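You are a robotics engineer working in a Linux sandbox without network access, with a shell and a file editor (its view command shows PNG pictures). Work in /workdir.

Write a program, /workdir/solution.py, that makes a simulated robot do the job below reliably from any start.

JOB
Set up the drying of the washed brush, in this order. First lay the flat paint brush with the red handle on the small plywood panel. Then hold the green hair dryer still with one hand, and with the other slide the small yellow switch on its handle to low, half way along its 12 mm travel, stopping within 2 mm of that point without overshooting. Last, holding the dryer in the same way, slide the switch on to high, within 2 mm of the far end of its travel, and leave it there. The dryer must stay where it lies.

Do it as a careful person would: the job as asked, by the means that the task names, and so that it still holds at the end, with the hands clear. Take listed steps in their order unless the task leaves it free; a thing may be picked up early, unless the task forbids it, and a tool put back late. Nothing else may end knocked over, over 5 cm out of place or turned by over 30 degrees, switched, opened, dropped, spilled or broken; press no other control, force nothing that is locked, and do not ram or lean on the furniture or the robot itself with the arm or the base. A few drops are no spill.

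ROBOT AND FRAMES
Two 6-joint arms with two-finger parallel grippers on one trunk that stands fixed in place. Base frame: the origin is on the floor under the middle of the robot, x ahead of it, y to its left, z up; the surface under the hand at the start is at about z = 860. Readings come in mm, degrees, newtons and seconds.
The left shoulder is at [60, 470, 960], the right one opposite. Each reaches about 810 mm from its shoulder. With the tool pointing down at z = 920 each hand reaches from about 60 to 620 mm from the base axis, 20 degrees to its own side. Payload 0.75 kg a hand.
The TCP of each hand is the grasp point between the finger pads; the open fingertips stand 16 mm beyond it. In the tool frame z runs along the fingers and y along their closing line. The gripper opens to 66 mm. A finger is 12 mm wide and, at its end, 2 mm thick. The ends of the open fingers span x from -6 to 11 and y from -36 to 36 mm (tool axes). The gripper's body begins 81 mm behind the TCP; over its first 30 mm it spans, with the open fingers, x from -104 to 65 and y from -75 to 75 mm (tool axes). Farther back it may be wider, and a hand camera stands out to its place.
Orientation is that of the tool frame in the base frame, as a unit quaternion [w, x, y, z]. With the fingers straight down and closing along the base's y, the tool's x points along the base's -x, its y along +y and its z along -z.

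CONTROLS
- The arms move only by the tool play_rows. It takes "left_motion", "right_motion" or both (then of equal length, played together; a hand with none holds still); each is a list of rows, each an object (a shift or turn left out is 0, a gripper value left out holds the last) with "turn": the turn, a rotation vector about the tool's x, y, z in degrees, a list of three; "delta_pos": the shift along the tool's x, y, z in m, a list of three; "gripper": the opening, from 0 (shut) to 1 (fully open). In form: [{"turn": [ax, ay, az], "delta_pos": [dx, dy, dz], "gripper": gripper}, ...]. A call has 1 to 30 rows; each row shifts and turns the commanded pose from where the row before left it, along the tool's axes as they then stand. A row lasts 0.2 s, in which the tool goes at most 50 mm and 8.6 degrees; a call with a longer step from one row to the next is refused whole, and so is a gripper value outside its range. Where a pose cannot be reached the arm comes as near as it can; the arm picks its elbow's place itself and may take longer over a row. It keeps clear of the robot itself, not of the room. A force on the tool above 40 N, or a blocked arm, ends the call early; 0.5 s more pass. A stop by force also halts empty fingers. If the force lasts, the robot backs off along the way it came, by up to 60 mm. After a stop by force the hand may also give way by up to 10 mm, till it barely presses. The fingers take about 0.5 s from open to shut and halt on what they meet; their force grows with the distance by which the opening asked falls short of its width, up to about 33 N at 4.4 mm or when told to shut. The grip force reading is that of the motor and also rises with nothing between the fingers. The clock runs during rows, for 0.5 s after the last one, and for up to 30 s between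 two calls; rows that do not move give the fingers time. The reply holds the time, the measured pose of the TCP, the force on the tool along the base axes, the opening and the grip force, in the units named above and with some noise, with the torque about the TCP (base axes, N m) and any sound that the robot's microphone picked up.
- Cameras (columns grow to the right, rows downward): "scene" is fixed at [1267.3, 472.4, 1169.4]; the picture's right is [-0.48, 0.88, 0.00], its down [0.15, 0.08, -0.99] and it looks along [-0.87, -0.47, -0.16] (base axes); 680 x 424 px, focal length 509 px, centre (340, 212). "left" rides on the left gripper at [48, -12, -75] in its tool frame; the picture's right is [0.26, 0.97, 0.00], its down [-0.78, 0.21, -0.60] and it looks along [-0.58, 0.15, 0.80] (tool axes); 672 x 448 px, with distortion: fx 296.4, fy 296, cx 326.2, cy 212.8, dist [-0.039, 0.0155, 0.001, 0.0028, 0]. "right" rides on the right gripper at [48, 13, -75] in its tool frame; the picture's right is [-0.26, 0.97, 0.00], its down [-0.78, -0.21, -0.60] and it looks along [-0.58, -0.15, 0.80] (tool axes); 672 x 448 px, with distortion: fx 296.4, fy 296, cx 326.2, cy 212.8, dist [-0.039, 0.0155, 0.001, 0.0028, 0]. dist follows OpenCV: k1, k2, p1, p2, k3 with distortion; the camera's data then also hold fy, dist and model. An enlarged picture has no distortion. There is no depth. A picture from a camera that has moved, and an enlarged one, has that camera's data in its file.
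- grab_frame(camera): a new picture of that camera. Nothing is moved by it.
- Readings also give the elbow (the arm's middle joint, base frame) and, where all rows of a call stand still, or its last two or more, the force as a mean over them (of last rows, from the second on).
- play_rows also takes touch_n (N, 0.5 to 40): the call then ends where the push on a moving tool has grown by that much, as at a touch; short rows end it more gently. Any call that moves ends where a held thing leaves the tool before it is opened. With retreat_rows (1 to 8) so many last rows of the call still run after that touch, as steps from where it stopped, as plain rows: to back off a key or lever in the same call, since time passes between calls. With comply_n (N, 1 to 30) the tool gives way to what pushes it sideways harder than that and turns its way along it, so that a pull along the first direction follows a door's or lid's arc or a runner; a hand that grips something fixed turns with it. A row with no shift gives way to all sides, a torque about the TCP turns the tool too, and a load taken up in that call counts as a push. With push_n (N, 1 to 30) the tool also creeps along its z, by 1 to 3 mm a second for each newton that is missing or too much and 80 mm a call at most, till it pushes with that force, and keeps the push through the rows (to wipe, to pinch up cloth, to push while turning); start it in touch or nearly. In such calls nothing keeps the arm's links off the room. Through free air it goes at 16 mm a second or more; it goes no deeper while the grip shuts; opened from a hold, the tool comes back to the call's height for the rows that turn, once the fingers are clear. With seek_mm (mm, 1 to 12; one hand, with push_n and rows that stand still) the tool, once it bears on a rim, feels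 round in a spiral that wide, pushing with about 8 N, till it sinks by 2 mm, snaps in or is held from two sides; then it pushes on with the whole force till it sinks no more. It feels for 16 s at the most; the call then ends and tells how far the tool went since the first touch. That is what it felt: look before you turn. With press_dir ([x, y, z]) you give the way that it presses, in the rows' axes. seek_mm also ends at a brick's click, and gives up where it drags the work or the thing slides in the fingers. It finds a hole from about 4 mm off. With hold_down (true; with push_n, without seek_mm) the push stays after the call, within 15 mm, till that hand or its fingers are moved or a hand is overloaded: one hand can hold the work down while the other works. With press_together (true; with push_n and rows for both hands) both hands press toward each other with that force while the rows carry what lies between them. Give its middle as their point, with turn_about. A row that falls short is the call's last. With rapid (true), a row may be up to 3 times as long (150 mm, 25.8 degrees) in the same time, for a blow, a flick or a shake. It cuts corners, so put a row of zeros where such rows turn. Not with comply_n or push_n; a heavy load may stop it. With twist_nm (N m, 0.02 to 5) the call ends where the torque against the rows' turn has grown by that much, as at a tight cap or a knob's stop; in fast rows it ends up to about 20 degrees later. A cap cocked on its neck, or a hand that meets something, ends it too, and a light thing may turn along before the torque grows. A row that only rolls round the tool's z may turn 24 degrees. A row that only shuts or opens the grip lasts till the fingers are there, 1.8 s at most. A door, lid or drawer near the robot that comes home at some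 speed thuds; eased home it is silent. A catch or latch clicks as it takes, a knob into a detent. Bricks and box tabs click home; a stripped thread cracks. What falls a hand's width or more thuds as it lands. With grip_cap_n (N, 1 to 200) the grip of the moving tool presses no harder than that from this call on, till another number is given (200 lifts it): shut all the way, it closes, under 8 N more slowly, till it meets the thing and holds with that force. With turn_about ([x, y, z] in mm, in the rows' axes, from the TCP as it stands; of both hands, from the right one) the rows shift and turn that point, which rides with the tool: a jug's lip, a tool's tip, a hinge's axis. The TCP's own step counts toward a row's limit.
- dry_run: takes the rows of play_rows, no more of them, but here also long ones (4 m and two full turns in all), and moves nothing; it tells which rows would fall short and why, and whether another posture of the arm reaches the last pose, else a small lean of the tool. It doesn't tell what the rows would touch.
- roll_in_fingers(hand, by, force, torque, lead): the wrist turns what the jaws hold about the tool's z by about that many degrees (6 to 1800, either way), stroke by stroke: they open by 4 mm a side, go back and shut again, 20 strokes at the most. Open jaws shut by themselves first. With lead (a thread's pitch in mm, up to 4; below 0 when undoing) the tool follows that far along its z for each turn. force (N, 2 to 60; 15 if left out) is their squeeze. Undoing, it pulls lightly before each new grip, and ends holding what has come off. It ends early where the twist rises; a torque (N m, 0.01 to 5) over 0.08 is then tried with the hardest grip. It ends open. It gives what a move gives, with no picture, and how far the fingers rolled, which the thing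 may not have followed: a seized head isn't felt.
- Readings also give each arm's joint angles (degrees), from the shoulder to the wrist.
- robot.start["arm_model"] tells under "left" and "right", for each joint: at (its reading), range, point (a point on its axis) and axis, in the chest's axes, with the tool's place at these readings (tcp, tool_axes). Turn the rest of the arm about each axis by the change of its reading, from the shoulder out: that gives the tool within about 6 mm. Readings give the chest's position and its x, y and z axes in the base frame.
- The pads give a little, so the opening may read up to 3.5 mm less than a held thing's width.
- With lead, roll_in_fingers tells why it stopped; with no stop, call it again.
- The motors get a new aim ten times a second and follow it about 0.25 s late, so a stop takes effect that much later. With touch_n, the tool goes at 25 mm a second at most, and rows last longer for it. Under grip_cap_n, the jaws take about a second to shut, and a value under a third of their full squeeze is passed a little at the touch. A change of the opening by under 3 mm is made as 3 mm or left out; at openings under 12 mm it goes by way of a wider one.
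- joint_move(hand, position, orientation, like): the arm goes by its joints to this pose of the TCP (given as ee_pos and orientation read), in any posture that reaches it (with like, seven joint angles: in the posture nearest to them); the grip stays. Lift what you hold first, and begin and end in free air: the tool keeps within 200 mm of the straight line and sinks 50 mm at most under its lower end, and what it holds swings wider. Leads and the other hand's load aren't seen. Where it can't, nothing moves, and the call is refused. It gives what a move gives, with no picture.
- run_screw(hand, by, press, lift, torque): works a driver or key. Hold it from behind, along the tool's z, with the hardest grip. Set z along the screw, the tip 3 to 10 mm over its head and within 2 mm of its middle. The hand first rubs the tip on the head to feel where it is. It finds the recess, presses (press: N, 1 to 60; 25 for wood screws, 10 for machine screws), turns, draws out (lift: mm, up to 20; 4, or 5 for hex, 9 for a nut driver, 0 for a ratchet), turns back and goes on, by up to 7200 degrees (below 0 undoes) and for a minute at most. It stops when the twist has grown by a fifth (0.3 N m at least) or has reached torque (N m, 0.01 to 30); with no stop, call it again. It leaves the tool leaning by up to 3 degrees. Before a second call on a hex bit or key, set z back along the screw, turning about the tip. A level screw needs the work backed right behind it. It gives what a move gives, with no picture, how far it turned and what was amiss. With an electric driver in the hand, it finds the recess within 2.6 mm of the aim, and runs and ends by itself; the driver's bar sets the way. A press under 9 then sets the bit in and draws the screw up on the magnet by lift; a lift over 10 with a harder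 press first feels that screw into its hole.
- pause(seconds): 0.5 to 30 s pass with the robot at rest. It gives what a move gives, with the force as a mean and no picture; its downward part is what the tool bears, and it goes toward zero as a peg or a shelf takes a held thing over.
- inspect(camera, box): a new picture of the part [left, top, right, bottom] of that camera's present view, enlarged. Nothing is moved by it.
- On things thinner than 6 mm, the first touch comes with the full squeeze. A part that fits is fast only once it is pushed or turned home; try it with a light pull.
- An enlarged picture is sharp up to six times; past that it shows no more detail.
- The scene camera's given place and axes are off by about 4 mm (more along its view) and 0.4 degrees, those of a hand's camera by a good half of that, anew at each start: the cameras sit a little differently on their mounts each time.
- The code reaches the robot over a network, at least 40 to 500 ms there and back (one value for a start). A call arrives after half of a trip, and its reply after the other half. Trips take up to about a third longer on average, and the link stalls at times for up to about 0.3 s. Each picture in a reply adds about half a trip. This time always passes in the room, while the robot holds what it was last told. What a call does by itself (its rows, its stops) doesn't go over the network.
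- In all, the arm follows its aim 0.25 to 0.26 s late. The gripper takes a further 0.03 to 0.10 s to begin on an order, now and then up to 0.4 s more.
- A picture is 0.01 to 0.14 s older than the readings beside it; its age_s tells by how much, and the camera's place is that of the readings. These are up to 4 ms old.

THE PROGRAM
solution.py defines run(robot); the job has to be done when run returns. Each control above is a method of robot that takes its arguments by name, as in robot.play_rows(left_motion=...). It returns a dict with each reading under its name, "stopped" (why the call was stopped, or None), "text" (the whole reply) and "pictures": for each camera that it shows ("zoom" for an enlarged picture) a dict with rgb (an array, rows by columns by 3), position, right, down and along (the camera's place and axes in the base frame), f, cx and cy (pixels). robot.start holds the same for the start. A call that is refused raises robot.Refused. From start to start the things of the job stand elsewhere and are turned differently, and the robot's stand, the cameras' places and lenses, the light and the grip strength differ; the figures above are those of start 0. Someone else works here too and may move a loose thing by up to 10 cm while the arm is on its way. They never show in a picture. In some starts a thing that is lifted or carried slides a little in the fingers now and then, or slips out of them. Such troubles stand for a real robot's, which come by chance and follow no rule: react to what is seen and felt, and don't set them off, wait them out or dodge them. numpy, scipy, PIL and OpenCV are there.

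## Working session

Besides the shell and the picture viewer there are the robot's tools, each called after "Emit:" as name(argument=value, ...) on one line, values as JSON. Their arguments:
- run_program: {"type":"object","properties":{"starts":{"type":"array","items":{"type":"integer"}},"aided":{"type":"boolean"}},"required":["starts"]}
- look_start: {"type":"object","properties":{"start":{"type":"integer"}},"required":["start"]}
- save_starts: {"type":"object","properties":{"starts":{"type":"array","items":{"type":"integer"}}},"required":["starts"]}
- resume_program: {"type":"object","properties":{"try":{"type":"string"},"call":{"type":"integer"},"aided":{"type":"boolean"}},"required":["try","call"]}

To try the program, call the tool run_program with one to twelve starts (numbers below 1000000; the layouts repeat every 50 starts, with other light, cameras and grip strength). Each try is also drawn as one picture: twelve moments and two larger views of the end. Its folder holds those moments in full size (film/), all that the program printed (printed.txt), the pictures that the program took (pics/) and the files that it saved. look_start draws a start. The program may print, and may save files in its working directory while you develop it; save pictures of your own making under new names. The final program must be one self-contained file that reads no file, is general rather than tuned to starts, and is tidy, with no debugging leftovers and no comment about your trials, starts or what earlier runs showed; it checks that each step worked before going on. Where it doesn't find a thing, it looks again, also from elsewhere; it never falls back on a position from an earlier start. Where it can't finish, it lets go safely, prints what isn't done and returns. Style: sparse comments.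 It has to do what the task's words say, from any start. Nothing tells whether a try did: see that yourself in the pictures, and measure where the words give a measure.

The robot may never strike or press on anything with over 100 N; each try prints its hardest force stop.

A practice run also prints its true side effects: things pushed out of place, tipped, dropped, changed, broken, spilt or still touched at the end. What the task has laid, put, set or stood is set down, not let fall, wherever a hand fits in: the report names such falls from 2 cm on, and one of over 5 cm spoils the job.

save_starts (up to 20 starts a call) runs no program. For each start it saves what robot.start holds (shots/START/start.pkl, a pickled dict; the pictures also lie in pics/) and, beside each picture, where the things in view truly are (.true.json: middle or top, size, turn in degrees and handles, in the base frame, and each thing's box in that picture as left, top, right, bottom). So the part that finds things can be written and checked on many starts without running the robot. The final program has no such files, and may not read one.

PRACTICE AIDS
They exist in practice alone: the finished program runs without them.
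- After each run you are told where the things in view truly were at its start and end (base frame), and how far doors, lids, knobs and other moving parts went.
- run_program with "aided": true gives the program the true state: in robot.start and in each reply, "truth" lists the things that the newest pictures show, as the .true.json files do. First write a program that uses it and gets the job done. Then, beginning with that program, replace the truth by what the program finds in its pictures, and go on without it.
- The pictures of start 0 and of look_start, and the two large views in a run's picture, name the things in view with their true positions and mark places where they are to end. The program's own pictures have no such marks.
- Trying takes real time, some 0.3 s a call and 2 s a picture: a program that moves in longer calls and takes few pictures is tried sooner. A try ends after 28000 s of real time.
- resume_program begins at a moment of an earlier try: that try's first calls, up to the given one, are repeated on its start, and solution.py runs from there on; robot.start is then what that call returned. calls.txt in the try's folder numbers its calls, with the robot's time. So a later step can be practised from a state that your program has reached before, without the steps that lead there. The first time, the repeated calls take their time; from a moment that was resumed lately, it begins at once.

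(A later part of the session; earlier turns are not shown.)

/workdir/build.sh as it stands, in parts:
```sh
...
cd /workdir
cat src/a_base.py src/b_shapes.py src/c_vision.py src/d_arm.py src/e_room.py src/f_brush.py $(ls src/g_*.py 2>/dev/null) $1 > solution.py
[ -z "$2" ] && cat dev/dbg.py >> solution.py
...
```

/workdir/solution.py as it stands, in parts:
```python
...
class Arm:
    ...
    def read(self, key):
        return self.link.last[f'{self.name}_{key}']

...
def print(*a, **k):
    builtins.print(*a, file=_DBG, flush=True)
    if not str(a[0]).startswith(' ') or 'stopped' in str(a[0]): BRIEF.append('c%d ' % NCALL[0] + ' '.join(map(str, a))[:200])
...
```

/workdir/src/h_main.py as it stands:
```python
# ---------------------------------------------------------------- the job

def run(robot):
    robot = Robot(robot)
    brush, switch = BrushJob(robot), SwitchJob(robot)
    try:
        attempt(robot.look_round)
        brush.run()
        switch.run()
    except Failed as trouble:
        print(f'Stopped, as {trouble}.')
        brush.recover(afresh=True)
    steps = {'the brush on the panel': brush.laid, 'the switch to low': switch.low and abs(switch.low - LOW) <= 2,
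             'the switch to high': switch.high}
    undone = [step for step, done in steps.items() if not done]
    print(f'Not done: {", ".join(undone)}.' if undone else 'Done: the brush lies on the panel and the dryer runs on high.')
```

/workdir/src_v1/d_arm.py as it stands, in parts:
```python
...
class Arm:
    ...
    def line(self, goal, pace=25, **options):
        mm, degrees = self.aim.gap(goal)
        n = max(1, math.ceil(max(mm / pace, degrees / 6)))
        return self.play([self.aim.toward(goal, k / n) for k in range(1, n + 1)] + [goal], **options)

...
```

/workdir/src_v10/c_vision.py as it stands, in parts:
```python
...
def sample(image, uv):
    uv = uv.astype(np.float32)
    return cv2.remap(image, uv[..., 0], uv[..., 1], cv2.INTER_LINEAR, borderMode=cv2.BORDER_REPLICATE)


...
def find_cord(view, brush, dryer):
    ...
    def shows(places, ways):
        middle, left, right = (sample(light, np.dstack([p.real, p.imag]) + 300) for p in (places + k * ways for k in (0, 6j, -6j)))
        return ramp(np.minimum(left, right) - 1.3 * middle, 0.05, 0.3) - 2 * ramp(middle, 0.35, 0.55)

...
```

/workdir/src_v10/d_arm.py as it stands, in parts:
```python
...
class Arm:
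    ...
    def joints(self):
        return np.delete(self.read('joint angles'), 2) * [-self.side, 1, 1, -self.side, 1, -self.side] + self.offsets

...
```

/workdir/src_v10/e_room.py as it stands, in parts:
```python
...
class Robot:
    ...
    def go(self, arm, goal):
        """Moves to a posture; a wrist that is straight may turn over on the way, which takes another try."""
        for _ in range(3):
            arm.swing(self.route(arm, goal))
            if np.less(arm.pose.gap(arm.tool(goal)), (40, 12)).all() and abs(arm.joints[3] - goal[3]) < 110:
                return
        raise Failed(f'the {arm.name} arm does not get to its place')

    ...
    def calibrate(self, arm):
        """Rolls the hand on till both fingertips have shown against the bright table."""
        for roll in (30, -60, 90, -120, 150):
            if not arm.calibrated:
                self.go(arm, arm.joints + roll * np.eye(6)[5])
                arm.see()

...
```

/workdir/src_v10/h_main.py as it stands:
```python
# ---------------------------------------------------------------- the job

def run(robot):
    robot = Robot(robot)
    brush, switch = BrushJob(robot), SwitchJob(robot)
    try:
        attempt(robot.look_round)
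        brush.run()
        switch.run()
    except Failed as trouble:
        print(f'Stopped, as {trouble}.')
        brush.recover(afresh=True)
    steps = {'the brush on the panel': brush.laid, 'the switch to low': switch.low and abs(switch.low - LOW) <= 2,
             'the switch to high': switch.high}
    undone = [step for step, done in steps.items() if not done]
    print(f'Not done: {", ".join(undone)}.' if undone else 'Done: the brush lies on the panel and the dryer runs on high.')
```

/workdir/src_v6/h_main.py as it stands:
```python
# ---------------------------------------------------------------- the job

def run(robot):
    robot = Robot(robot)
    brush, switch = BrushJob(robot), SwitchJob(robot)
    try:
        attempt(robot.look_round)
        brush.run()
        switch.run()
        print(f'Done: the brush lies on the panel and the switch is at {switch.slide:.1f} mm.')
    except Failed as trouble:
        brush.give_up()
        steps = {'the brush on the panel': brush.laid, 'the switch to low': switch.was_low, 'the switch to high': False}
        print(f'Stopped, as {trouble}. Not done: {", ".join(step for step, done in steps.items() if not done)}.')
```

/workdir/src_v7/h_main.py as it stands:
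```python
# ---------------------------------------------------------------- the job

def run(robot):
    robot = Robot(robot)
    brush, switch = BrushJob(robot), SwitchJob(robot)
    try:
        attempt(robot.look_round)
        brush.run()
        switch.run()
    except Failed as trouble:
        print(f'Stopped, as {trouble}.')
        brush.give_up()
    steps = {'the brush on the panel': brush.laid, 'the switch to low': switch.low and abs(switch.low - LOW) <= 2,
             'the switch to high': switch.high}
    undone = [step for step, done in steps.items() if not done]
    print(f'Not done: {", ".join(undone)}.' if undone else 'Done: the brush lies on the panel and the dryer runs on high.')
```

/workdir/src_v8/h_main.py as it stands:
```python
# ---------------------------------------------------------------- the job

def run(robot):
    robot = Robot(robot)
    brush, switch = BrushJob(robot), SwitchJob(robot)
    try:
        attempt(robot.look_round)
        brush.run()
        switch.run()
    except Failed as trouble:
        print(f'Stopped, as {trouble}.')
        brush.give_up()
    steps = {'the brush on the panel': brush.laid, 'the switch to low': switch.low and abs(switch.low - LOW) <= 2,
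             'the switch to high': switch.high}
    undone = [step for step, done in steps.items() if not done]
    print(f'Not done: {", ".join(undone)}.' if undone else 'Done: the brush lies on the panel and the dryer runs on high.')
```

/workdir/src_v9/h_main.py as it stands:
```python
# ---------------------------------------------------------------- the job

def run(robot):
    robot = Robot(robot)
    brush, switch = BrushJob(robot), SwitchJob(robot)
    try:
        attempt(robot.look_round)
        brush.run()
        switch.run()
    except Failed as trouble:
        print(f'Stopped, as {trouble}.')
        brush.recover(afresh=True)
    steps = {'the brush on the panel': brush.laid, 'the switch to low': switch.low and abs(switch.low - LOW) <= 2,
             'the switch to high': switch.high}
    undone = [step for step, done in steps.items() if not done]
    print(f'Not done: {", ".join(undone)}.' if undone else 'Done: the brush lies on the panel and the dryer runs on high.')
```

```bash
cd /workdir; ./build.sh src/h_main.py nodbg; awk 'length>130 {print FILENAME": "FNR": "length}' solution.py; python3 - <<'E'
import ast,re,collections
s=open('solution.py').read(); t=ast.parse(s)
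words=collections.Counter(re.findall(r'[A-Za-z_]\w*',re.sub(r'""".*?"""|#.*','',s)))
for n in ast.walk(t):
    if isinstance(n,(ast.FunctionDef,ast.ClassDef)) and words[n.name]<2 and not n.name.startswith('__'): print('unused def',n.name)
    if isinstance(n,ast.FunctionDef):
        stores={x.id for x in ast.walk(n) if isinstance(x,ast.Name) and isinstance(x.ctx,ast.Store)}|{a.arg for a in n.args.args}
        loads={x.id for x in ast.walk(n) if isinstance(x,ast.Name) and isinstance(x.ctx,ast.Load)}
        u=stores-loads-{'_','self'}
        if u: print(n.name,'unused',u)
for n in t.body:
    if isinstance(n,ast.Assign):
        for x in ast.walk(n.targets[0]):
            if isinstance(x,ast.Name) and words[x.id]<2: print('unused const',x.id)
attrs=collections.Counter((x.attr,isinstance(x.ctx,ast.Store)) for x in ast.walk(t) if isinstance(x,ast.Attribute))
print([a for (a,st) in attrs if st and (a,False) not in attrs])
E
grep -n -E "open\(|truth|pickle|imwrite|start [0-9]" solution.py; grep -n "#" solution.py | grep -v -- "-----"
```

```text
1537 solution.py
solution.py: 461: 131
[]
108:# The dryer's frame lies on the handle's top, under the switch at off: y along the slide, x to the barrel's rear.
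157:# For keeping clear, things and arms are sets of balls: rows of x, y, z, radius.
183:ROUGH = {'bristle': 0.8, 'red': 0.3, 'green': 0.2, 'wood': 0.4}  # mm by which an outline may stray from its shape
449:BENDS = np.array(list(itertools.product(np.sinh(np.linspace(-2.5, 2.5, 21)) / 28, repeat=2)))  # radians a step, near and far
756:        self.doubt = np.diag([1.3, 1.2, 1.5, 3, 2.2, 2] * 2 + [0] * 6) ** 2  # of both arms' joint offsets and a thing's pose
940:ENDS = {'handle': (-76, 0), 'ferrule': (36, 180)}  # place along the brush, and the side that the camera is on
943:EMPTY, ON_EDGE = 8, 18  # widths of the grip below which it holds nothing, or the brush by its flat faces
```

```bash
cd /workdir; python3 - <<'E'
def sub(f,a,b):
    s=open(f).read(); assert s.count(a)==1,(f,a,s.count(a)); open(f,'w').write(s.replace(a,b))
sub('src/c_vision.py','''        middle, left, right = (sample(light, np.dstack([p.real, p.imag]) + 300) for p in (places + k * ways for k in (0, 6j, -6j)))
''','''        lines = (places + aside * ways for aside in (0, 6j, -6j))
        middle, left, right = (sample(light, np.dstack([line.real, line.imag]) + 300) for line in lines)
''')
sub('src/e_room.py','''                self.go(arm, arm.joints + roll * np.eye(6)[5])
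''','''                self.go(arm, np.r_[arm.joints[:5], np.clip(arm.joints[5] + roll, -160, 160)])
''')
E
./build.sh src/h_main.py nodbg; rm -rf src_v10; cp -r src src_v10; cat dev/rests.py
```

```text
1538 solution.py
import sys,glob,os
from PIL import Image, ImageDraw
sys.path.insert(0,'dev'); from mont import mont
def rests(d):
    calls=[l.split() for l in open(d+'/calls.txt') if l.strip()]
    pics=sorted(p for p in glob.glob(d+'/pics/*.png') if not os.path.basename(p).startswith('000'))
    k=0; out=[]
    for i,c in enumerate(calls):
        if c[3] in ('grab_frame','inspect'):
            if calls[i-1][3]=='pause': out.append(pics[k])
            k+=1
    assert k==len(pics),(k,len(pics))
    return out
if __name__=='__main__':
    P=[]
    for d in sys.argv[1:]:
        r=rests(d); print(d,[os.path.basename(p) for p in r]); P+=r
    mont(P,'/tmp/m.png',5,0.45)
```

Emit:
run_program(starts=[480,453], aided=true)

```text
start 480: the program ran to its end; ended at 300 s after 192 calls; force stops 0; side effects: none; picture: runs/051_start480/film.png
truly, at the start (base frame, mm): paint brush middle [440.0, -395.0, 868.0], turned -112.0 degrees; plywood painting panel middle [458.0, 185.0, 869.0], turned 99.0 degrees; hair dryer middle [420.0, -136.0, 888.0], turned -27.0 degrees; hair dryer impeller middle [498.0, -102.0, 906.0], turned to -0.1 degrees (shut 0.0, open 360.0)
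truly, at the end (base frame, mm): paint brush middle [462.0, 187.0, 886.0], turned 98.0 degrees; plywood painting panel middle [457.0, 185.0, 869.0], turned 99.0 degrees; hair dryer middle [423.0, -137.0, 888.0], turned -26.0 degrees; hair dryer switch middle [455.0, -158.0, 915.0], slid to 12.0 (shut 0.0, open 12.0); spray can cap middle [635.0, 500.0, 1034.0], turned -80.0 degrees; black spray can middle [635.0, 500.0, 943.0], turned -80.0 degrees; webbing spray can middle [597.0, 672.0, 929.0], turned -53.0 degrees; hair dryer impeller middle [500.0, -102.0, 906.0], turned to 359077.2 degrees (shut 0.0, open 360.0)
truly, parts that move: hair dryer impeller turns from 0 (shut) to 360 (open) degrees: -0.1 at the start, -0.2 to 359077 on the way, 359077 at the end; hair dryer switch slides from 0 (shut) to 12 (open) mm: -0 at the start, -0 to 12 on the way, 12 at the end
The switch rests at 5.3 mm.
The switch rests at 11.7 mm.
Done: the brush lies on the panel and the dryer runs on high.

start 453: the program ran to its end; ended at 273 s after 206 calls; force stops 0; side effects: none; picture: runs/051_start453/film.png
truly, at the start (base frame, mm): paint brush middle [499.0, -448.0, 868.0], turned -24.0 degrees; plywood painting panel middle [427.0, 259.0, 869.0], turned 122.0 degrees; hair dryer middle [427.0, -207.0, 890.0], turned -34.0 degrees; hair dryer switch middle [451.0, -241.0, 915.0], slid to -0.0 (shut 0.0, open 12.0); spray can cap middle [635.0, 450.0, 1034.0], turned -80.0 degrees; hair dryer impeller middle [509.0, -182.0, 906.0], turned to -1.2 degrees (shut 0.0, open 360.0); spray nozzle middle [597.0, 622.0, 1008.0], slid to -0.0 (shut 0.0, open 3.0); black spray can middle [635.0, 450.0, 943.0], turned -80.0 degrees; webbing spray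 can middle [597.0, 622.0, 929.0], turned -53.0 degrees; spray can cap middle [770.0, 415.0, 1034.0], turned -105.0 degrees; grey painted glass shard middle [421.0, 806.0, 865.0], turned -90.0 degrees; white spray can middle [770.0, 415.0, 943.0], turned -105.0 degrees; white painted glass shard middle [478.0, 805.0, 865.0], turned -90.0 degrees; shard tray middle [450.0, 850.0, 877.0], turned -90.0 degrees
truly, at the end (base frame, mm): paint brush middle [421.0, 252.0, 886.0], turned 121.0 degrees; plywood painting panel middle [426.0, 259.0, 869.0], turned 122.0 degrees; hair dryer middle [431.0, -205.0, 889.0], turned -33.0 degrees; hair dryer switch middle [461.0, -229.0, 916.0], slid to 12.0 (shut 0.0, open 12.0); spray can cap middle [635.0, 450.0, 1034.0], turned -80.0 degrees; black spray can middle [635.0, 450.0, 943.0], turned -80.0 degrees; webbing spray can middle [597.0, 622.0, 929.0], turned -53.0 degrees; hair dryer impeller middle [512.0, -179.0, 906.0], turned to 338124.0 degrees (shut 0.0, open 360.0)
truly, parts that move: hair dryer switch slides from 0 (shut) to 12 (open) mm: -0 at the start, -0 to 12 on the way, 12 at the end; hair dryer impeller turns from 0 (shut) to 360 (open) degrees: -1.2 at the start, -1.4 to 338124 on the way, 338124 at the end; spray nozzle slides from 0 (shut) to 3 (open) mm: -0 at the start, -0 to -0 on the way, -0 at the end
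The switch rests at 5.3 mm.
The switch rests at 11.9 mm.
Done: the brush lies on the panel and the dryer runs on high.
```

Emit:
run_program(starts=[40,41,42,43,44,45,46,47,48,49])

```text
start 40: the program ran to its end; ended at 276 s after 192 calls; force stops 0; side effects: none; picture: runs/052_start40/film.png
truly, at the start (base frame, mm): paint brush middle [463.0, -401.0, 868.0], turned -132.0 degrees; plywood painting panel middle [479.0, 284.0, 869.0], turned 153.0 degrees; hair dryer middle [446.0, -149.0, 891.0], turned -90.0 degrees; hair dryer switch middle [430.0, -191.0, 910.0], slid to -0.0 (shut 0.0, open 12.0); spray can cap middle [685.0, 500.0, 1034.0], turned -80.0 degrees; black spray can middle [685.0, 500.0, 943.0], turned -80.0 degrees; webbing spray can middle [647.0, 672.0, 929.0], turned -53.0 degrees; spray can cap middle [820.0, 465.0, 1034.0], turned -105.0 degrees; white spray can middle [820.0, 465.0, 943.0], turned -105.0 degrees; grey painted glass shard middle [471.0, 856.0, 865.0], turned -90.0 degrees
truly, at the end (base frame, mm): paint brush middle [482.0, 292.0, 886.0], turned 144.0 degrees; plywood painting panel middle [479.0, 284.0, 869.0], turned 153.0 degrees; hair dryer middle [446.0, -148.0, 891.0], turned -88.0 degrees; hair dryer switch middle [444.0, -190.0, 912.0], slid to 12.0 (shut 0.0, open 12.0); spray can cap middle [685.0, 500.0, 1034.0], turned -80.0 degrees; black spray can middle [685.0, 500.0, 943.0], turned -80.0 degrees
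truly, parts that move: hair dryer switch slides from 0 (shut) to 12 (open) mm: -0 at the start, -0 to 12 on the way, 12 at the end; hair dryer impeller turns from 0 (shut) to 360 (open) degrees: -1.9 at the start, -1.9 to -1.9 on the way, -1.9 at the end
The switch rests at 5.3 mm.
The switch rests at 12.0 mm.
Done: the brush lies on the panel and the dryer runs on high.

start 41: the program ran to its end; ended at 272 s after 178 calls; force stops 0; side effects: none; picture: runs/052_start41/film.png
truly, at the start (base frame, mm): paint brush middle [402.0, -414.0, 868.0], turned -101.0 degrees; plywood painting panel middle [482.0, 215.0, 869.0], turned 104.0 degrees; hair dryer middle [532.0, -86.0, 888.0], turned -25.0 degrees; hair dryer switch middle [561.0, -116.0, 914.0], slid to -0.0 (shut 0.0, open 12.0); hair dryer impeller middle [609.0, -49.0, 906.0], turned to -1.3 degrees (shut 0.0, open 360.0)
truly, at the end (base frame, mm): paint brush middle [492.0, 204.0, 886.0], turned 104.0 degrees; plywood painting panel middle [485.0, 215.0, 869.0], turned 104.0 degrees; hair dryer middle [536.0, -85.0, 888.0], turned -25.0 degrees; hair dryer switch middle [569.0, -105.0, 915.0], slid to 12.0 (shut 0.0, open 12.0)
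truly, parts that move: hair dryer switch slides from 0 (shut) to 12 (open) mm: -0 at the start, -0 to 12 on the way, 12 at the end; hair dryer impeller turns from 0 (shut) to 360 (open) degrees: -1.3 at the start, -1.4 to 319548 on the way, 319548 at the end
The switch rests at 5.1 mm.
The switch rests at 12.0 mm.
Done: the brush lies on the panel and the dryer runs on high.

start 42: the program ran to its end; ended at 269 s after 195 calls; force stops 0; side effects: none; picture: runs/052_start42/film.png
truly, at the start (base frame, mm): paint brush middle [443.0, -414.0, 868.0], turned 145.0 degrees; plywood painting panel middle [420.0, 252.0, 869.0], turned 1.0 degrees; hair dryer middle [428.0, -186.0, 891.0], turned -98.0 degrees
truly, at the end (base frame, mm): paint brush middle [423.0, 251.0, 886.0], turned 1.0 degrees; plywood painting panel middle [420.0, 252.0, 869.0], turned 1.0 degrees; hair dryer middle [429.0, -182.0, 888.0], turned -97.0 degrees; hair dryer switch middle [420.0, -219.0, 915.0], slid to 12.0 (shut 0.0, open 12.0); spray can cap middle [635.0, 500.0, 1034.0], turned -80.0 degrees; hair dryer impeller middle [487.0, -243.0, 906.0], turned to 304283.7 degrees (shut 0.0, open 360.0); black spray can middle [635.0, 500.0, 943.0], turned -80.0 degrees; webbing spray can middle [597.0, 672.0, 929.0], turned -53.0 degrees; spray can cap middle [770.0, 465.0, 1034.0], turned -105.0 degrees
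truly, parts that move: hair dryer switch slides from 0 (shut) to 12 (open) mm: -0 at the start, -0 to 12 on the way, 12 at the end; hair dryer impeller turns from 0 (shut) to 360 (open) degrees: -1.7 at the start, -1.7 to 304284 on the way, 304284 at the end
The switch rests at 4.9 mm.
The switch rests at 12.1 mm.
Done: the brush lies on the panel and the dryer runs on high.

start 43: the program ran to its end; ended at 270 s after 173 calls; force stops 0; side effects: none; picture: runs/052_start43/film.png
truly, at the start (base frame, mm): paint brush middle [586.0, -457.0, 868.0], turned 127.0 degrees; plywood painting panel middle [496.0, 182.0, 869.0], turned 41.0 degrees; hair dryer middle [552.0, -189.0, 891.0], turned 97.0 degrees; hair dryer switch middle [563.0, -145.0, 911.0], slid to -0.0 (shut 0.0, open 12.0)
truly, at the end (base frame, mm): paint brush middle [508.0, 201.0, 886.0], turned 46.0 degrees; plywood painting panel middle [500.0, 178.0, 869.0], turned 42.0 degrees; hair dryer middle [552.0, -188.0, 891.0], turned 97.0 degrees; hair dryer switch middle [550.0, -146.0, 912.0], slid to 12.0 (shut 0.0, open 12.0); spray can cap middle [685.0, 450.0, 1034.0], turned -80.0 degrees; black spray can middle [685.0, 450.0, 943.0], turned -80.0 degrees; webbing spray can middle [647.0, 622.0, 929.0], turned -53.0 degrees
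truly, parts that move: hair dryer switch slides from 0 (shut) to 12 (open) mm: -0 at the start, -0 to 12 on the way, 12 at the end; hair dryer impeller turns from 0 (shut) to 360 (open) degrees: -1.5 at the start, -1.5 to -1.5 on the way, -1.5 at the end
The switch rests at 5.8 mm.
The switch rests at 12.0 mm.
Done: the brush lies on the panel and the dryer runs on high.

start 44: the program ran to its end; ended at 378 s after 235 calls; force stops 0; side effects: none; picture: runs/052_start44/film.png
truly, at the start (base frame, mm): paint brush middle [456.0, -163.0, 868.0], turned -172.0 degrees; plywood painting panel middle [482.0, 342.0, 869.0], turned -101.0 degrees; hair dryer middle [382.0, 45.0, 887.0], turned -82.0 degrees; hair dryer switch middle [371.0, 4.0, 912.0], slid to -0.0 (shut 0.0, open 12.0)
truly, at the end (base frame, mm): paint brush middle [486.0, 342.0, 886.0], turned 80.0 degrees; plywood painting panel middle [482.0, 342.0, 869.0], turned -101.0 degrees; hair dryer middle [382.0, 43.0, 887.0], turned -83.0 degrees; hair dryer switch middle [383.0, 4.0, 914.0], slid to 12.0 (shut 0.0, open 12.0); black spray can middle [635.0, 550.0, 943.0], turned -80.0 degrees
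truly, parts that move: hair dryer switch slides from 0 (shut) to 12 (open) mm: -0 at the start, -0 to 12 on the way, 12 at the end; hair dryer impeller turns from 0 (shut) to 360 (open) degrees: -1.8 at the start, -1.8 to -1.8 on the way, -1.8 at the end; spray nozzle slides from 0 (shut) to 3 (open) mm: -0 at the start, -0 to -0 on the way, -0 at the end
Brush: the right arm was stopped: stopped in row 1 (right hand): the held thing left the tool; the commanded pose is now the measured one.
The switch rests at 6.2 mm.
The switch rests at 12.0 mm.
Done: the brush lies on the panel and the dryer runs on high.

start 45: the program ran to its end; ended at 299 s after 182 calls; force stops 0; side effects: none; picture: runs/052_start45/film.png
truly, at the start (base frame, mm): paint brush middle [524.0, -362.0, 868.0], turned 133.0 degrees; plywood painting panel middle [395.0, 230.0, 869.0], turned -76.0 degrees; hair dryer middle [400.0, -75.0, 891.0], turned -123.0 degrees; hair dryer switch middle [365.0, -102.0, 910.0], slid to -0.0 (shut 0.0, open 12.0)
truly, at the end (base frame, mm): paint brush middle [392.0, 235.0, 886.0], turned -73.0 degrees; plywood painting panel middle [388.0, 228.0, 869.0], turned -75.0 degrees; hair dryer middle [399.0, -75.0, 891.0], turned -122.0 degrees; hair dryer switch middle [374.0, -109.0, 912.0], slid to 12.0 (shut 0.0, open 12.0); spray can cap middle [635.0, 500.0, 1034.0], turned -80.0 degrees; hair dryer impeller middle [425.0, -157.0, 900.0], turned to 321925.0 degrees (shut 0.0, open 360.0)
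truly, parts that move: hair dryer switch slides from 0 (shut) to 12 (open) mm: -0 at the start, -0 to 12 on the way, 12 at the end; hair dryer impeller turns from 0 (shut) to 360 (open) degrees: -0.4 at the start, -0.4 to 321925 on the way, 321925 at the end
The switch rests at 6.3 mm.
The switch rests at 11.6 mm.
Done: the brush lies on the panel and the dryer runs on high.

start 46: the program ran to its end; ended at 239 s after 171 calls; force stops 0; side effects: none; picture: runs/052_start46/film.png
truly, at the start (base frame, mm): paint brush middle [399.0, -490.0, 868.0], turned 36.0 degrees; plywood painting panel middle [408.0, 62.0, 869.0], turned -169.0 degrees; hair dryer middle [497.0, -172.0, 890.0], turned -86.0 degrees; hair dryer switch middle [484.0, -212.0, 916.0], slid to -0.0 (shut 0.0, open 12.0); spray can cap middle [635.0, 450.0, 1034.0], turned -80.0 degrees; spray nozzle middle [597.0, 622.0, 1008.0], slid to -0.0 (shut 0.0, open 3.0); black spray can middle [635.0, 450.0, 943.0], turned -80.0 degrees; webbing spray can middle [597.0, 622.0, 929.0], turned -53.0 degrees
truly, at the end (base frame, mm): paint brush middle [399.0, -490.0, 868.0], turned 36.0 degrees; plywood painting panel middle [408.0, 62.0, 869.0], turned -169.0 degrees; hair dryer middle [497.0, -172.0, 890.0], turned -86.0 degrees; hair dryer switch middle [484.0, -212.0, 916.0], slid to -0.0 (shut 0.0, open 12.0); spray can cap middle [635.0, 450.0, 1034.0], turned -80.0 degrees; black spray can middle [635.0, 450.0, 943.0], turned -80.0 degrees; spray can cap middle [770.0, 415.0, 1034.0], turned -105.0 degrees
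truly, parts that move: hair dryer switch slides from 0 (shut) to 12 (open) mm: -0 at the start, -0 to -0 on the way, -0 at the end; spray nozzle slides from 0 (shut) to 3 (open) mm: -0 at the start, -0 to -0 on the way, -0 at the end
Brush: the brush has been moved.
Brush: the brush has been moved.
Brush: the brush has been moved.
Brush: the brush has been moved.
Brush: the brush has been moved.
Brush: the brush has been moved.
Brush: the brush has been moved.
Brush: the brush has been moved.
Brush: the brush has been moved.
Brush: the brush has been moved.
Brush: the brush has been moved.
Brush: the brush has been moved.
Stopped, as the brush could not be brought to the panel.
Not done: the brush on the panel, the switch to low, the switch to high.

start 47: the program ran to its end; ended at 257 s after 191 calls; force stops 0; side effects: none; picture: runs/052_start47/film.png
truly, at the start (base frame, mm): paint brush middle [546.0, -282.0, 868.0], turned 93.0 degrees; plywood painting panel middle [410.0, 288.0, 869.0], turned 82.0 degrees; hair dryer middle [498.0, -31.0, 891.0], turned 173.0 degrees; hair dryer switch middle [458.0, -10.0, 910.0], slid to -0.0 (shut 0.0, open 12.0)
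truly, at the end (base frame, mm): paint brush middle [475.0, 317.0, 886.0], turned -98.0 degrees; plywood painting panel middle [470.0, 334.0, 869.0], turned 83.0 degrees; hair dryer middle [498.0, -31.0, 891.0], turned 173.0 degrees; hair dryer switch middle [457.0, -22.0, 912.0], slid to 12.0 (shut 0.0, open 12.0)
truly, parts that move: hair dryer switch slides from 0 (shut) to 12 (open) mm: -0 at the start, -0 to 12 on the way, 12 at the end; hair dryer impeller turns from 0 (shut) to 360 (open) degrees: -0.3 at the start, -0.3 to -0.3 on the way, -0.3 at the end
Brush: the right hand does not get to its place.
The switch rests at 5.2 mm.
The switch rests at 12.0 mm.
Done: the brush lies on the panel and the dryer runs on high.

start 48: the program ran to its end; ended at 239 s after 163 calls; force stops 0; side effects: none; picture: runs/052_start48/film.png
truly, at the start (base frame, mm): paint brush middle [381.0, -315.0, 868.0], turned -71.0 degrees; plywood painting panel middle [412.0, 407.0, 869.0], turned -89.0 degrees; hair dryer middle [392.0, -79.0, 891.0], turned 3.0 degrees; hair dryer switch middle [434.0, -93.0, 910.0], slid to -0.0 (shut 0.0, open 12.0); hair dryer impeller middle [444.0, -11.0, 900.0], turned to -0.2 degrees (shut 0.0, open 360.0)
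truly, at the end (base frame, mm): paint brush middle [418.0, 402.0, 886.0], turned 92.0 degrees; plywood painting panel middle [413.0, 407.0, 869.0], turned -89.0 degrees; hair dryer middle [393.0, -77.0, 891.0], turned 4.0 degrees; hair dryer switch middle [435.0, -78.0, 912.0], slid to 12.0 (shut 0.0, open 12.0)
truly, parts that move: hair dryer switch slides from 0 (shut) to 12 (open) mm: -0 at the start, -0 to 12 on the way, 12 at the end; hair dryer impeller turns from 0 (shut) to 360 (open) degrees: -0.2 at the start, -0.2 to 299389 on the way, 299389 at the end; spray nozzle slides from 0 (shut) to 3 (open) mm: -0 at the start, -0 to -0 on the way, -0 at the end
The switch rests at 6.6 mm.
The switch rests at 12.0 mm.
Done: the brush lies on the panel and the dryer runs on high.

start 49: the program ran to its end; ended at 214 s after 155 calls; force stops 0; side effects: none; picture: runs/052_start49/film.png
truly, at the start (base frame, mm): paint brush middle [401.0, -419.0, 868.0], turned -7.0 degrees; plywood painting panel middle [424.0, 241.0, 869.0], turned -33.0 degrees; hair dryer middle [448.0, -78.0, 889.0], turned -63.0 degrees; hair dryer switch middle [452.0, -119.0, 914.0], slid to -0.0 (shut 0.0, open 12.0); hair dryer impeller middle [531.0, -96.0, 906.0], turned to -1.3 degrees (shut 0.0, open 360.0)
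truly, at the end (base frame, mm): paint brush middle [423.0, 236.0, 886.0], turned 134.0 degrees; plywood painting panel middle [425.0, 242.0, 869.0], turned -33.0 degrees; hair dryer middle [450.0, -77.0, 889.0], turned -63.0 degrees; hair dryer switch middle [464.0, -113.0, 916.0], slid to 12.0 (shut 0.0, open 12.0); black spray can middle [635.0, 500.0, 943.0], turned -80.0 degrees; webbing spray can middle [597.0, 672.0, 929.0], turned -53.0 degrees
truly, parts that move: hair dryer switch slides from 0 (shut) to 12 (open) mm: -0 at the start, -0 to 12 on the way, 12 at the end; hair dryer impeller turns from 0 (shut) to 360 (open) degrees: -1.3 at the start, -1.4 to 260076 on the way, 260076 at the end
The switch rests at 6.1 mm.
The switch rests at 12.0 mm.
Done: the brush lies on the panel and the dryer runs on high.
```

View /workdir/runs/052_start46/film.png

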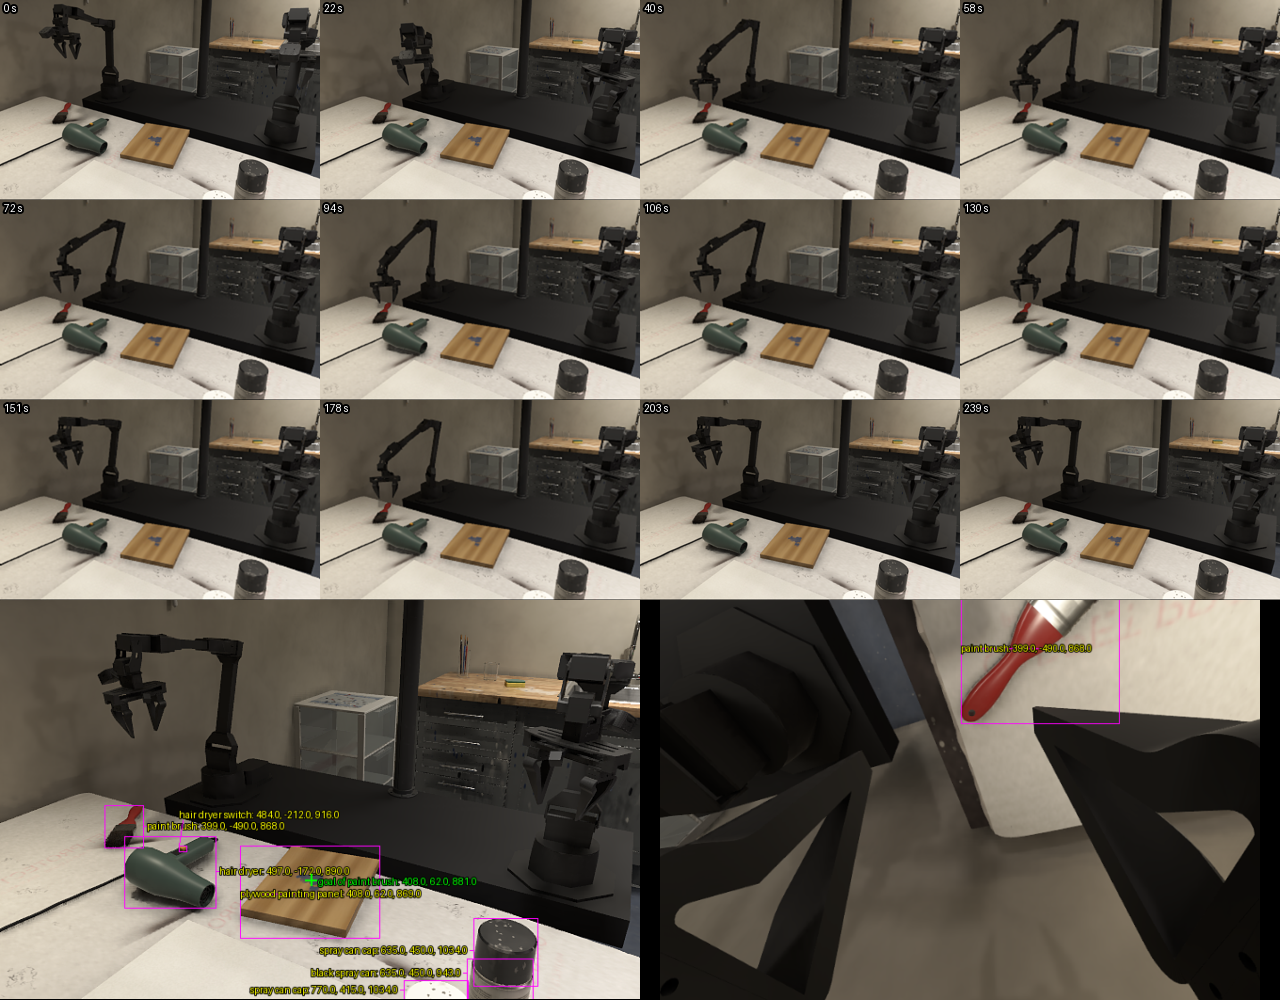

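```bash
cd /workdir; cp solution.py dev/solution_052.py; ls runs/052_start46/pics | grep png | head -20; head -30 runs/052_start46/calls.txt; ./build.sh src/h_main.py
```

```text
000_left.png
000_right.png
000_scene.png
001_scene.png
005_left.png
007_left.png
011_right.png
012_scene.png
014_right.png
015_scene.png
017_right.png
022_right.png
027_right.png
032_scene.png
034_right.png
039_right.png
044_right.png
049_scene.png
051_right.png
054_right.png
1 0.3 s grab_frame
2 2.6 s play_rows
3 7.3 s play_rows
4 7.5 s grab_frame
5 10.7 s play_rows
6 10.9 s grab_frame
7 17.1 s play_rows
8 20.6 s play_rows
9 20.8 s grab_frame
10 21.5 s grab_frame
11 26.2 s play_rows
12 26.4 s grab_frame
13 27.4 s grab_frame
14 31.4 s play_rows
15 31.6 s grab_frame
16 35.1 s play_rows
17 36.1 s play_rows
18 37.0 s play_rows
19 37.2 s grab_frame
20 38.9 s play_rows
21 40.2 s play_rows
22 41.1 s play_rows
23 41.4 s grab_frame
24 42.8 s play_rows
25 44.5 s play_rows
26 47.2 s play_rows
27 47.5 s grab_frame
28 49.8 s play_rows
29 50.0 s grab_frame
30 53.3 s play_rows
1655 solution.py
```

Emit:
run_program(starts=[46,47], aided=true)

```text
start 46: the program ran to its end; ended at 234 s after 167 calls; force stops 0; side effects: none; picture: runs/053_start46/film.png
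truly, at the start (base frame, mm): paint brush middle [399.0, -490.0, 868.0], turned 36.0 degrees; plywood painting panel middle [408.0, 62.0, 869.0], turned -169.0 degrees; hair dryer middle [497.0, -172.0, 890.0], turned -86.0 degrees; hair dryer switch middle [484.0, -212.0, 916.0], slid to -0.0 (shut 0.0, open 12.0); spray can cap middle [635.0, 450.0, 1034.0], turned -80.0 degrees; spray nozzle middle [597.0, 622.0, 1008.0], slid to -0.0 (shut 0.0, open 3.0); black spray can middle [635.0, 450.0, 943.0], turned -80.0 degrees; webbing spray can middle [597.0, 622.0, 929.0], turned -53.0 degrees
truly, at the end (base frame, mm): paint brush middle [399.0, -490.0, 868.0], turned 36.0 degrees; plywood painting panel middle [408.0, 62.0, 869.0], turned -169.0 degrees; hair dryer middle [497.0, -172.0, 890.0], turned -86.0 degrees; hair dryer switch middle [484.0, -212.0, 916.0], slid to -0.0 (shut 0.0, open 12.0); spray can cap middle [635.0, 450.0, 1034.0], turned -80.0 degrees; black spray can middle [635.0, 450.0, 943.0], turned -80.0 degrees; spray can cap middle [770.0, 415.0, 1034.0], turned -105.0 degrees
truly, parts that move: hair dryer switch slides from 0 (shut) to 12 (open) mm: -0 at the start, -0 to -0 on the way, -0 at the end; spray nozzle slides from 0 (shut) to 3 (open) mm: -0 at the start, -0 to -0 on the way, -0 at the end
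c21 Brush: the brush has been moved. | c33 Brush: the brush has been moved. | c46 Brush: the brush has been moved. | c60 Brush: the brush has been moved. | c72 Brush: the brush has been moved. | c85 Brush: the brush has been moved. | c98 Brush: the brush has been moved. | c112 Brush: the brush has been moved. | c125 Brush: the brush has been moved. | c138 Brush: the brush has been moved. | c151 Brush: the brush has been moved. | c164 Brush: the brush has been moved. | c167 Stopped, as the brush could not be brought to the panel. | c167 Not done: the brush on the panel, the switch to low, the switch to high.

start 47: the program ran to its end; ended at 316 s after 224 calls; force stops 0; side effects: none; picture: runs/053_start47/film.png
truly, at the start (base frame, mm): paint brush middle [546.0, -282.0, 868.0], turned 93.0 degrees; plywood painting panel middle [410.0, 288.0, 869.0], turned 82.0 degrees; hair dryer middle [498.0, -31.0, 891.0], turned 173.0 degrees; hair dryer switch middle [458.0, -10.0, 910.0], slid to -0.0 (shut 0.0, open 12.0)
truly, at the end (base frame, mm): paint brush middle [411.0, 281.0, 886.0], turned 81.0 degrees; plywood painting panel middle [410.0, 288.0, 869.0], turned 82.0 degrees; hair dryer middle [497.0, -32.0, 891.0], turned 173.0 degrees; hair dryer switch middle [456.0, -23.0, 912.0], slid to 12.0 (shut 0.0, open 12.0)
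truly, parts that move: hair dryer switch slides from 0 (shut) to 12 (open) mm: -0 at the start, -0 to 12 on the way, 12 at the end; hair dryer impeller turns from 0 (shut) to 360 (open) degrees: -0.3 at the start, -0.3 to -0.3 on the way, -0.3 at the end; spray nozzle slides from 0 (shut) to 3 (open) mm: -0 at the start, -0 to -0 on the way, -0 at the end
x-76/50 | right handle | c44 Brush: the right hand does not get to its place. | c48 Brush: the right hand does not get to its place. | c52 Brush: the right hand does not get to its place. | c55 Brush: the right hand does not get to its place. | x-76/50 | right handle | c107 Brush: the right hand does not get to its place. | left ferrule | laid c147 | hold right 54/56 | (4.8) | (5.7) | s=5.9/5.8 | c201 The switch rests at 5.9 mm. | s=11.6/12.0 | c215 The switch rests at 12.0 mm. | c224 Done: the brush lies on the panel and the dryer runs on high.
```

```bash
cd /workdir; sed -n 1,50p runs/053_start46/dbg.txt | cut -c1-230; echo; sed -n 14,50p runs/053_start47/dbg.txt | cut -c1-200
```

```text
  f001 c1 find dryer [ 484.2 -202.7  910.5] -86.0 up [8.6 6.1] err [ 0.2  9.4  1.  -1.   1.5  0.8] {'yellow': (12, 1.0), 'plate': (9, 0.43), 'green': (145, 0.9)}
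  f002 c1 find panel [400.8  66.4 875.8] 11.2 up [-0.5  0.6] err [  -7.2    4.4   -2.2   -0.9    0.7 -179.8] {'wood': (80, 1.0)}
 go c1-2 0.0s right [ -0.  -16.5  99.7   0.   96.8   8.1] miss [-3.4 -2.8  3.3] w 66.0
 go c2-3 0.0s left [ -61.2   20.1   45.9    3.    99.3 -100.6] miss [ 1.5 -0.3  1.6] w 66.0
  f003 c4 find panel [398.6  40.2 876.4] 12.8 up [-2.1 -3.1] err [  -9.4  -21.8   -1.6   -2.3   -5.4 -178.1] {'wood': (66, 0.99)}
 learn c4-4 0.0s True left panel L [-0.  -0.2  0.2  2.9  1.9  0.5] R [0. 0. 0. 0. 0. 0.] up [-0.  -0.1] err [   2.2    4.6   -0.3    0.    -0.1 -177.4] lens [ 42.9 -11.  -71.2] True
 go c4-5 0.0s left [ -57.1   35.8   44.     1.5   55.2 -152.1] miss [ 3.7 -2.4  5.4] w 66.0
  f004 c6 find dryer [ 489.4 -206.8  915. ] -83.6 up [10.1  5.9] err [ 5.4  5.2  5.5 -2.6  1.6  3.1] {'yellow': (30, 1.0), 'plate': (59, 0.94), 'green': (142, 0.92)}
 learn c6-6 0.0s True left dryer L [-0.1  0.2  0.3  3.5  1.9  1.9] R [0. 0. 0. 0. 0. 0.] up [8.8 7.7] err [ 8.2  8.  -1.8 -1.1 -0.2  2.2] lens [ 42.9 -11.  -71.2] True
 go c6-7 0.0s left [  -0.   -16.5   99.7    0.    96.8 -150.2] miss [-4.5  0.5  1.7] w 66.0
 go c7-8 0.0s right [ 36.1  30.5  38.9   0.  110.6   1.5] miss [ 0.3  1.9 -1.6] w 66.0
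  f005 c9 find dryer NONE
  f006 c10 find dryer [ 484.1 -202.8  910.4] -86.0 up [8.6 6.1] err [ 0.1  9.2  0.9 -1.   1.5  0.8] {'yellow': (12, 1.0), 'plate': (9, 0.43), 'green': (146, 0.9)}
 go c10-11 0.0s right [ 40.3  24.9  48.6  -1.3  91.6 124.8] miss [-4.5 -2.2 16.7] w 66.0
  f007 c12 find dryer [ 491.2 -211.9  911.7] -85.9 up [10.4  8.5] err [ 7.2  0.1  2.1 -2.7 -1.   1.3] {'yellow': (26, 1.0), 'plate': (55, 0.95), 'green': (169, 0.98)}
 learn c12-12 0.0s True right dryer L [0.8 0.  0.6 3.3 1.6 2. ] R [-1.6 -0.1 -0.   4.1 -1.7 -0.8] up [5.3 7.9] err [ 8.9 15.2 -1.9  2.3 -0.   1.8] lens [ 46.5  13.4 -74.9] True
  f008 c13 find brush [ 395.5 -481.2  865.9] 36.3 up [ 0.5 -0. ] err [-3.5  8.8 -2.1  0.2 -0.4  0.3] {'red': (41, 0.84), 'bristle': (29, 0.94)}
 go c13-14 0.0s right [  2.8 -10.   80.9  -1.2  94.1 154.5] miss [-4.1 -1.9  4.4] w 66.0
  f009 c15 find brush [ 417.1 -478.7  870.3] 36.7 up [ 3.2 -0.5] err [18.1 11.3  2.3  1.5 -2.9  0.7] {'red': (116, 0.99), 'bristle': (49, 0.89)}
  f010 cord gap 83.1 {-92: 272, -76: 248, -60: 224, -44: 200, -30: 183, 26: 136, 36: 130, 46: 124, 70: 109}
  straddle -76 [ 0.4 -0.  -0.9]
 go c15-16 0.0s right [-33.2 -19.1 133.3  31.   58.9  95.3] miss [ 0.1 -2.6  2.6] w 66.0
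 settle c16-17 0.0s right miss [ 0.6 -0.5  2.7 -0.9 -0.7 -0.1] lag [-1.2  3.1 -5.3]
  f011 c18 fit brush [ 408.3 -500.3  874.7] 34.2 up [ 2.2 -0.9] err [  9.3 -10.3   6.7   0.6  -2.3  -1.8] {'red': (165, 1.0)}
 settle c18-20 0.0s right miss [ 0.4  0.9 -1.4  0.4  0.2  0.3] lag [0.9 1.3 2.9]
  f012 c21 fit brush [ 404.7 -502.6  872.9] 33.8 up [ 1.7 -1.5] err [  5.7 -12.6   4.9  -0.3  -2.3  -2.3] {'red': (150, 1.0)}
Brush: the brush has been moved.
 go c23-24 0.0s right [ -0.  -16.5  99.7   0.   96.8  94.2] miss [-0.1 -1.4 -0.4] w 66.0
  f013 c25 find brush [ 395.4 -481.3  865.9] 36.3 up [ 0.4 -0. ] err [-3.6  8.7 -2.1  0.2 -0.3  0.3] {'red': (41, 0.84), 'bristle': (29, 0.94)}
 go c25-26 0.0s right [ 11.3 -13.4  85.5  -3.4  93.2 132.6] miss [ 3.1  1.5 -1.1] w 66.0
  f014 c27 find brush [ 415.3 -473.7  871.6] 36.8 up [3.4 0.6] err [16.3 16.3  3.6  2.5 -2.4  0.9] {'red': (112, 0.98), 'bristle': (38, 0.9)}
  f015 cord gap 980.1 {-92: 986, -76: 985, -60: 986, -44: 989, -30: 990, 26: 975, 36: 975, 46: 975, 70: 975}
  straddle -76 [ 0.4 -0.  -0.9]
 go c27-28 0.0s right [-33.1 -19.  133.1  31.3  60.   95.6] miss [-0.3 -0.7  0.4] w 66.0
 settle c28-28 0.0s right miss [-0.3 -0.7  0.4 -0.8 -0.8 -0.2] lag [ 0.1  0.6 -0.3]
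  f016 c29 fit brush [ 410.2 -498.9  871.4] 34.4 up [3.5 0.8] err [11.2 -8.9  3.4  2.7 -2.4 -1.6] {'red': (145, 0.89)}
 settle c29-32 0.0s right miss [ 0.1  1.3 -0.   0.8  0.2  0.6] lag [1.3 1.2 5. ]
  f017 c33 fit brush [ 404.4 -503.1  872.5] 33.6 up [2.2 0.1] err [  5.4 -13.1   4.5   1.4  -1.8  -2.4] {'red': (152, 1.0)}
Brush: the brush has been moved.
 go c35-36 0.0s right [ -0.  -16.5  99.7   0.   96.8  91.4] miss [ 2.6 -0.5  1.6] w 66.0
  f018 c37 find brush [ 395.5 -481.1  865.9] 36.3 up [ 0.4 -0. ] err [-3.5  8.9 -2.1  0.2 -0.4  0.3] {'red': (41, 0.84), 'bristle': (29, 0.94)}
 go c37-38 0.0s right [ 11.3 -13.4  85.5  -3.4  93.2 132.6] miss [4.6 0.  0.4] w 66.0
  f019 c39 find brush [ 414.4 -473.2  870.4] 36.8 up [3.5 0.2] err [15.4 16.8  2.4  2.2 -2.8  0.8] {'red': (112, 0.98), 'bristle': (37, 0.88)}
  f020 cord gap 980.1 {-92: 986, -76: 985, -60: 986, -44: 989, -30: 990, 26: 975, 36: 975, 46: 975, 70: 975}
  straddle -76 [ 0.4 -0.  -0.9]
 go c39-40 0.0s right [-33.1 -19.5 133.9  31.5  59.4  95.2] miss [-1.7 -0.8  3.8] w 66.0
 settle c40-41 0.0s right miss [ 1.2 -0.4  2.5 -1.1 -1.  -0.4] lag [-0.1  1.2 -6.1]
  f021 c42 fit brush [ 410.9 -498.9  871. ] 34.6 up [3.6 0.4] err [11.9 -8.9  3.   2.4 -2.7 -1.3] {'red': (137, 0.87)}
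 settle c42-45 0.0s right miss [ 1.1  0.5  0.4  0.6 -0.1  0.6] lag [1.5 0.8 3.8]
  f022 c46 fit brush [ 404.5 -503.2  872.6] 33.5 up [ 2.1 -0.3] err [  5.5 -13.2   4.6   1.   -1.8  -2.5] {'red': (149, 1.0)}

  f005 c13 find dryer [450.7 -10.2 903.3] 173.2 up [2.1 6.7] err [-7.8  0.8 -1.8  1.2  2.   0.2] {'yellow': (29, 1.0), 'plate': (61, 0.97), 'green': (179, 0.99)}
 learn c13-13 0.0s True right dryer L [ 0.2 -0.1 -0.4  0.5  2.1 -0.7] R [ 0.9 -0.1 -0.3 -2.3 -0.1  0.1] up [-0.3  8. ] err [-2.5 -0.8  1.6 -0.3 -0.3  0.4] lens [ 49.2  13.3 -74.8] True
  f006 c14 find brush [ 532.  -278.7  866.5] 94.7 up [ 0.2 -0.1] err [-14.    3.3  -1.5   0.2  -0.1   1.7] {'red': (81, 0.91), 'bristle': (46, 1.0)}
 go c14-15 0.0s right [ 25.8  -3.   79.2  -1.9  73.8 153.8] miss [-5.5 -6.1 11.3] w 65.9
  f007 c16 find brush [ 545.3 -283.6  869.7] 94.2 up [-0.3  0.6] err [-0.7 -1.6  1.7 -0.4  0.6  1.2] {'red': (115, 0.99), 'bristle': (59, 0.95)}
  f008 cord gap 980.1 {-92: 986, -76: 985, -60: 986, -44: 989, -30: 990, 26: 975, 36: 975, 46: 975, 70: 975}
  straddle -76 [ 0.4 -0.  -0.9]
 go c16-17 0.0s right [ 0.3 30.5 66.6 24.6 85.8 83.7] miss [2.4 1.7 2.4] w 65.9
 settle c17-18 0.0s right miss [ 0.6  0.6  0.2  0.5 -0.   0.1] lag [-3.  -2.1 -2.8]
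  f009 c19 fit brush [ 545.1 -283.9  871.6] 94.5 up [ 0.1 -0.1] err [-0.9 -1.9  3.6  0.1 -0.1  1.5] {'red': (150, 1.0)}
 settle c19-22 0.0s right miss [ 0.2 -1.  -0.1 -0.2  0.1 -0.1] lag [ 0.8 -4.9  1. ]
  f010 c23 fit brush [ 546.  -284.5  870.6] 94.2 up [-0.  -0.6] err [-0.  -2.5  2.6  0.  -0.6  1.2] {'red': (145, 0.98)}
  f011 cord gap 980.1 {-92: 986, -76: 985, -60: 986, -44: 989, -30: 990, 26: 975, 36: 975, 46: 975, 70: 975}
 jaws c24-25 0.0s right (np.float64(50.30927835051546),) w 50.0 F 0.0
 settle c25-26 0.0s right miss [-0.1 -0.  -0.6 -0.1 -0.3 -0.3] lag [ 0.6 -4.5  0.5]
 lower c26-37 0.0s right True tip [ 551.7 -361.8  866.6] F [-1.3, -2.8, 14.2]
 jaws c38-39 0.0s right (0,) w 30.3 F 27.8
 take c38-39 0.0s (None, 'right handle in hand [-77.2   0.6  -4.1]', 'true', array([  5.1, -79.5,  -2.5]))
 go c40-41 0.3s right [ 49.3  43.9  47.   17.2  70.5 136.3] miss [-0.9  2.8 20.5] w 30.3
Brush: the right hand does not get to its place.
 go c44-45 0.0s right [ 49.3  43.9  47.   17.2  70.5 136.3] miss [-0.2  3.7 22.8] w 30.3
Brush: the right hand does not get to its place.
 go c48-49 0.0s right [ 49.3  43.9  47.   17.2  70.5 136.3] miss [-0.2  3.6 17.1] w 30.3
Brush: the right hand does not get to its place.
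 go c52-53 0.0s right [ 49.3  43.9  47.   17.2  70.5 136.3] miss [-0.3  4.3 28. ] w 30.3
Brush: the right hand does not get to its place.
 go c55-57 0.3s right [ 1.8 32.  72.9 25.3 78.2 81.9] miss [ 0.3  0.9 -1.2] w 30.3
 lower c57-70 0.0s right True tip [ 551.1 -361.4  866.4] F [14.9, -2.2, 13.5]
 jaws c71-72 0.0s right (58.3,) w 57.7 F 0.0
 go c74-75 0.0s right [ -0.  -16.6  99.8   0.   96.8  82.2] miss [-4.7 -1.4  2.4] w 58.1
 jaws c75-76 0.0s right (66.0,) w 65.9 F 0.0
  f012 c77 find brush [ 536.8 -276.4  869.3] 93.2 up [0.7 0.3] err [-8.2  5.6  1.3  0.7  0.3  0.2] {'red': (82, 0.9), 'bristle': (42, 0.89)}
 go c77-78 0.0s right [ 25.7  -2.   78.   -1.9  74.  153.7] miss [ 4.4 -1.5  4.9] w 65.9
  f013 c79 find brush [ 543.9 -283.   869.6] 93.8 up [-0.6  0.4] err [-1.1 -1.   1.6 -0.6  0.4  0.8] {'red': (113, 0.97), 'bristle': (60, 0.97)}
  f014 cord gap 980.1 {-92: 986, -76: 985, -60: 986, -44: 989, -30: 990, 26: 975, 36: 975, 46: 975, 70: 975}
  straddle -76 [ 0.4 -0.  -0.9]
 go c79-80 0.0s right [ 0.5 29.7 67.8 24.5 85.  84. ] miss [ 3.5 -2.3  3.5] w 65.9
```

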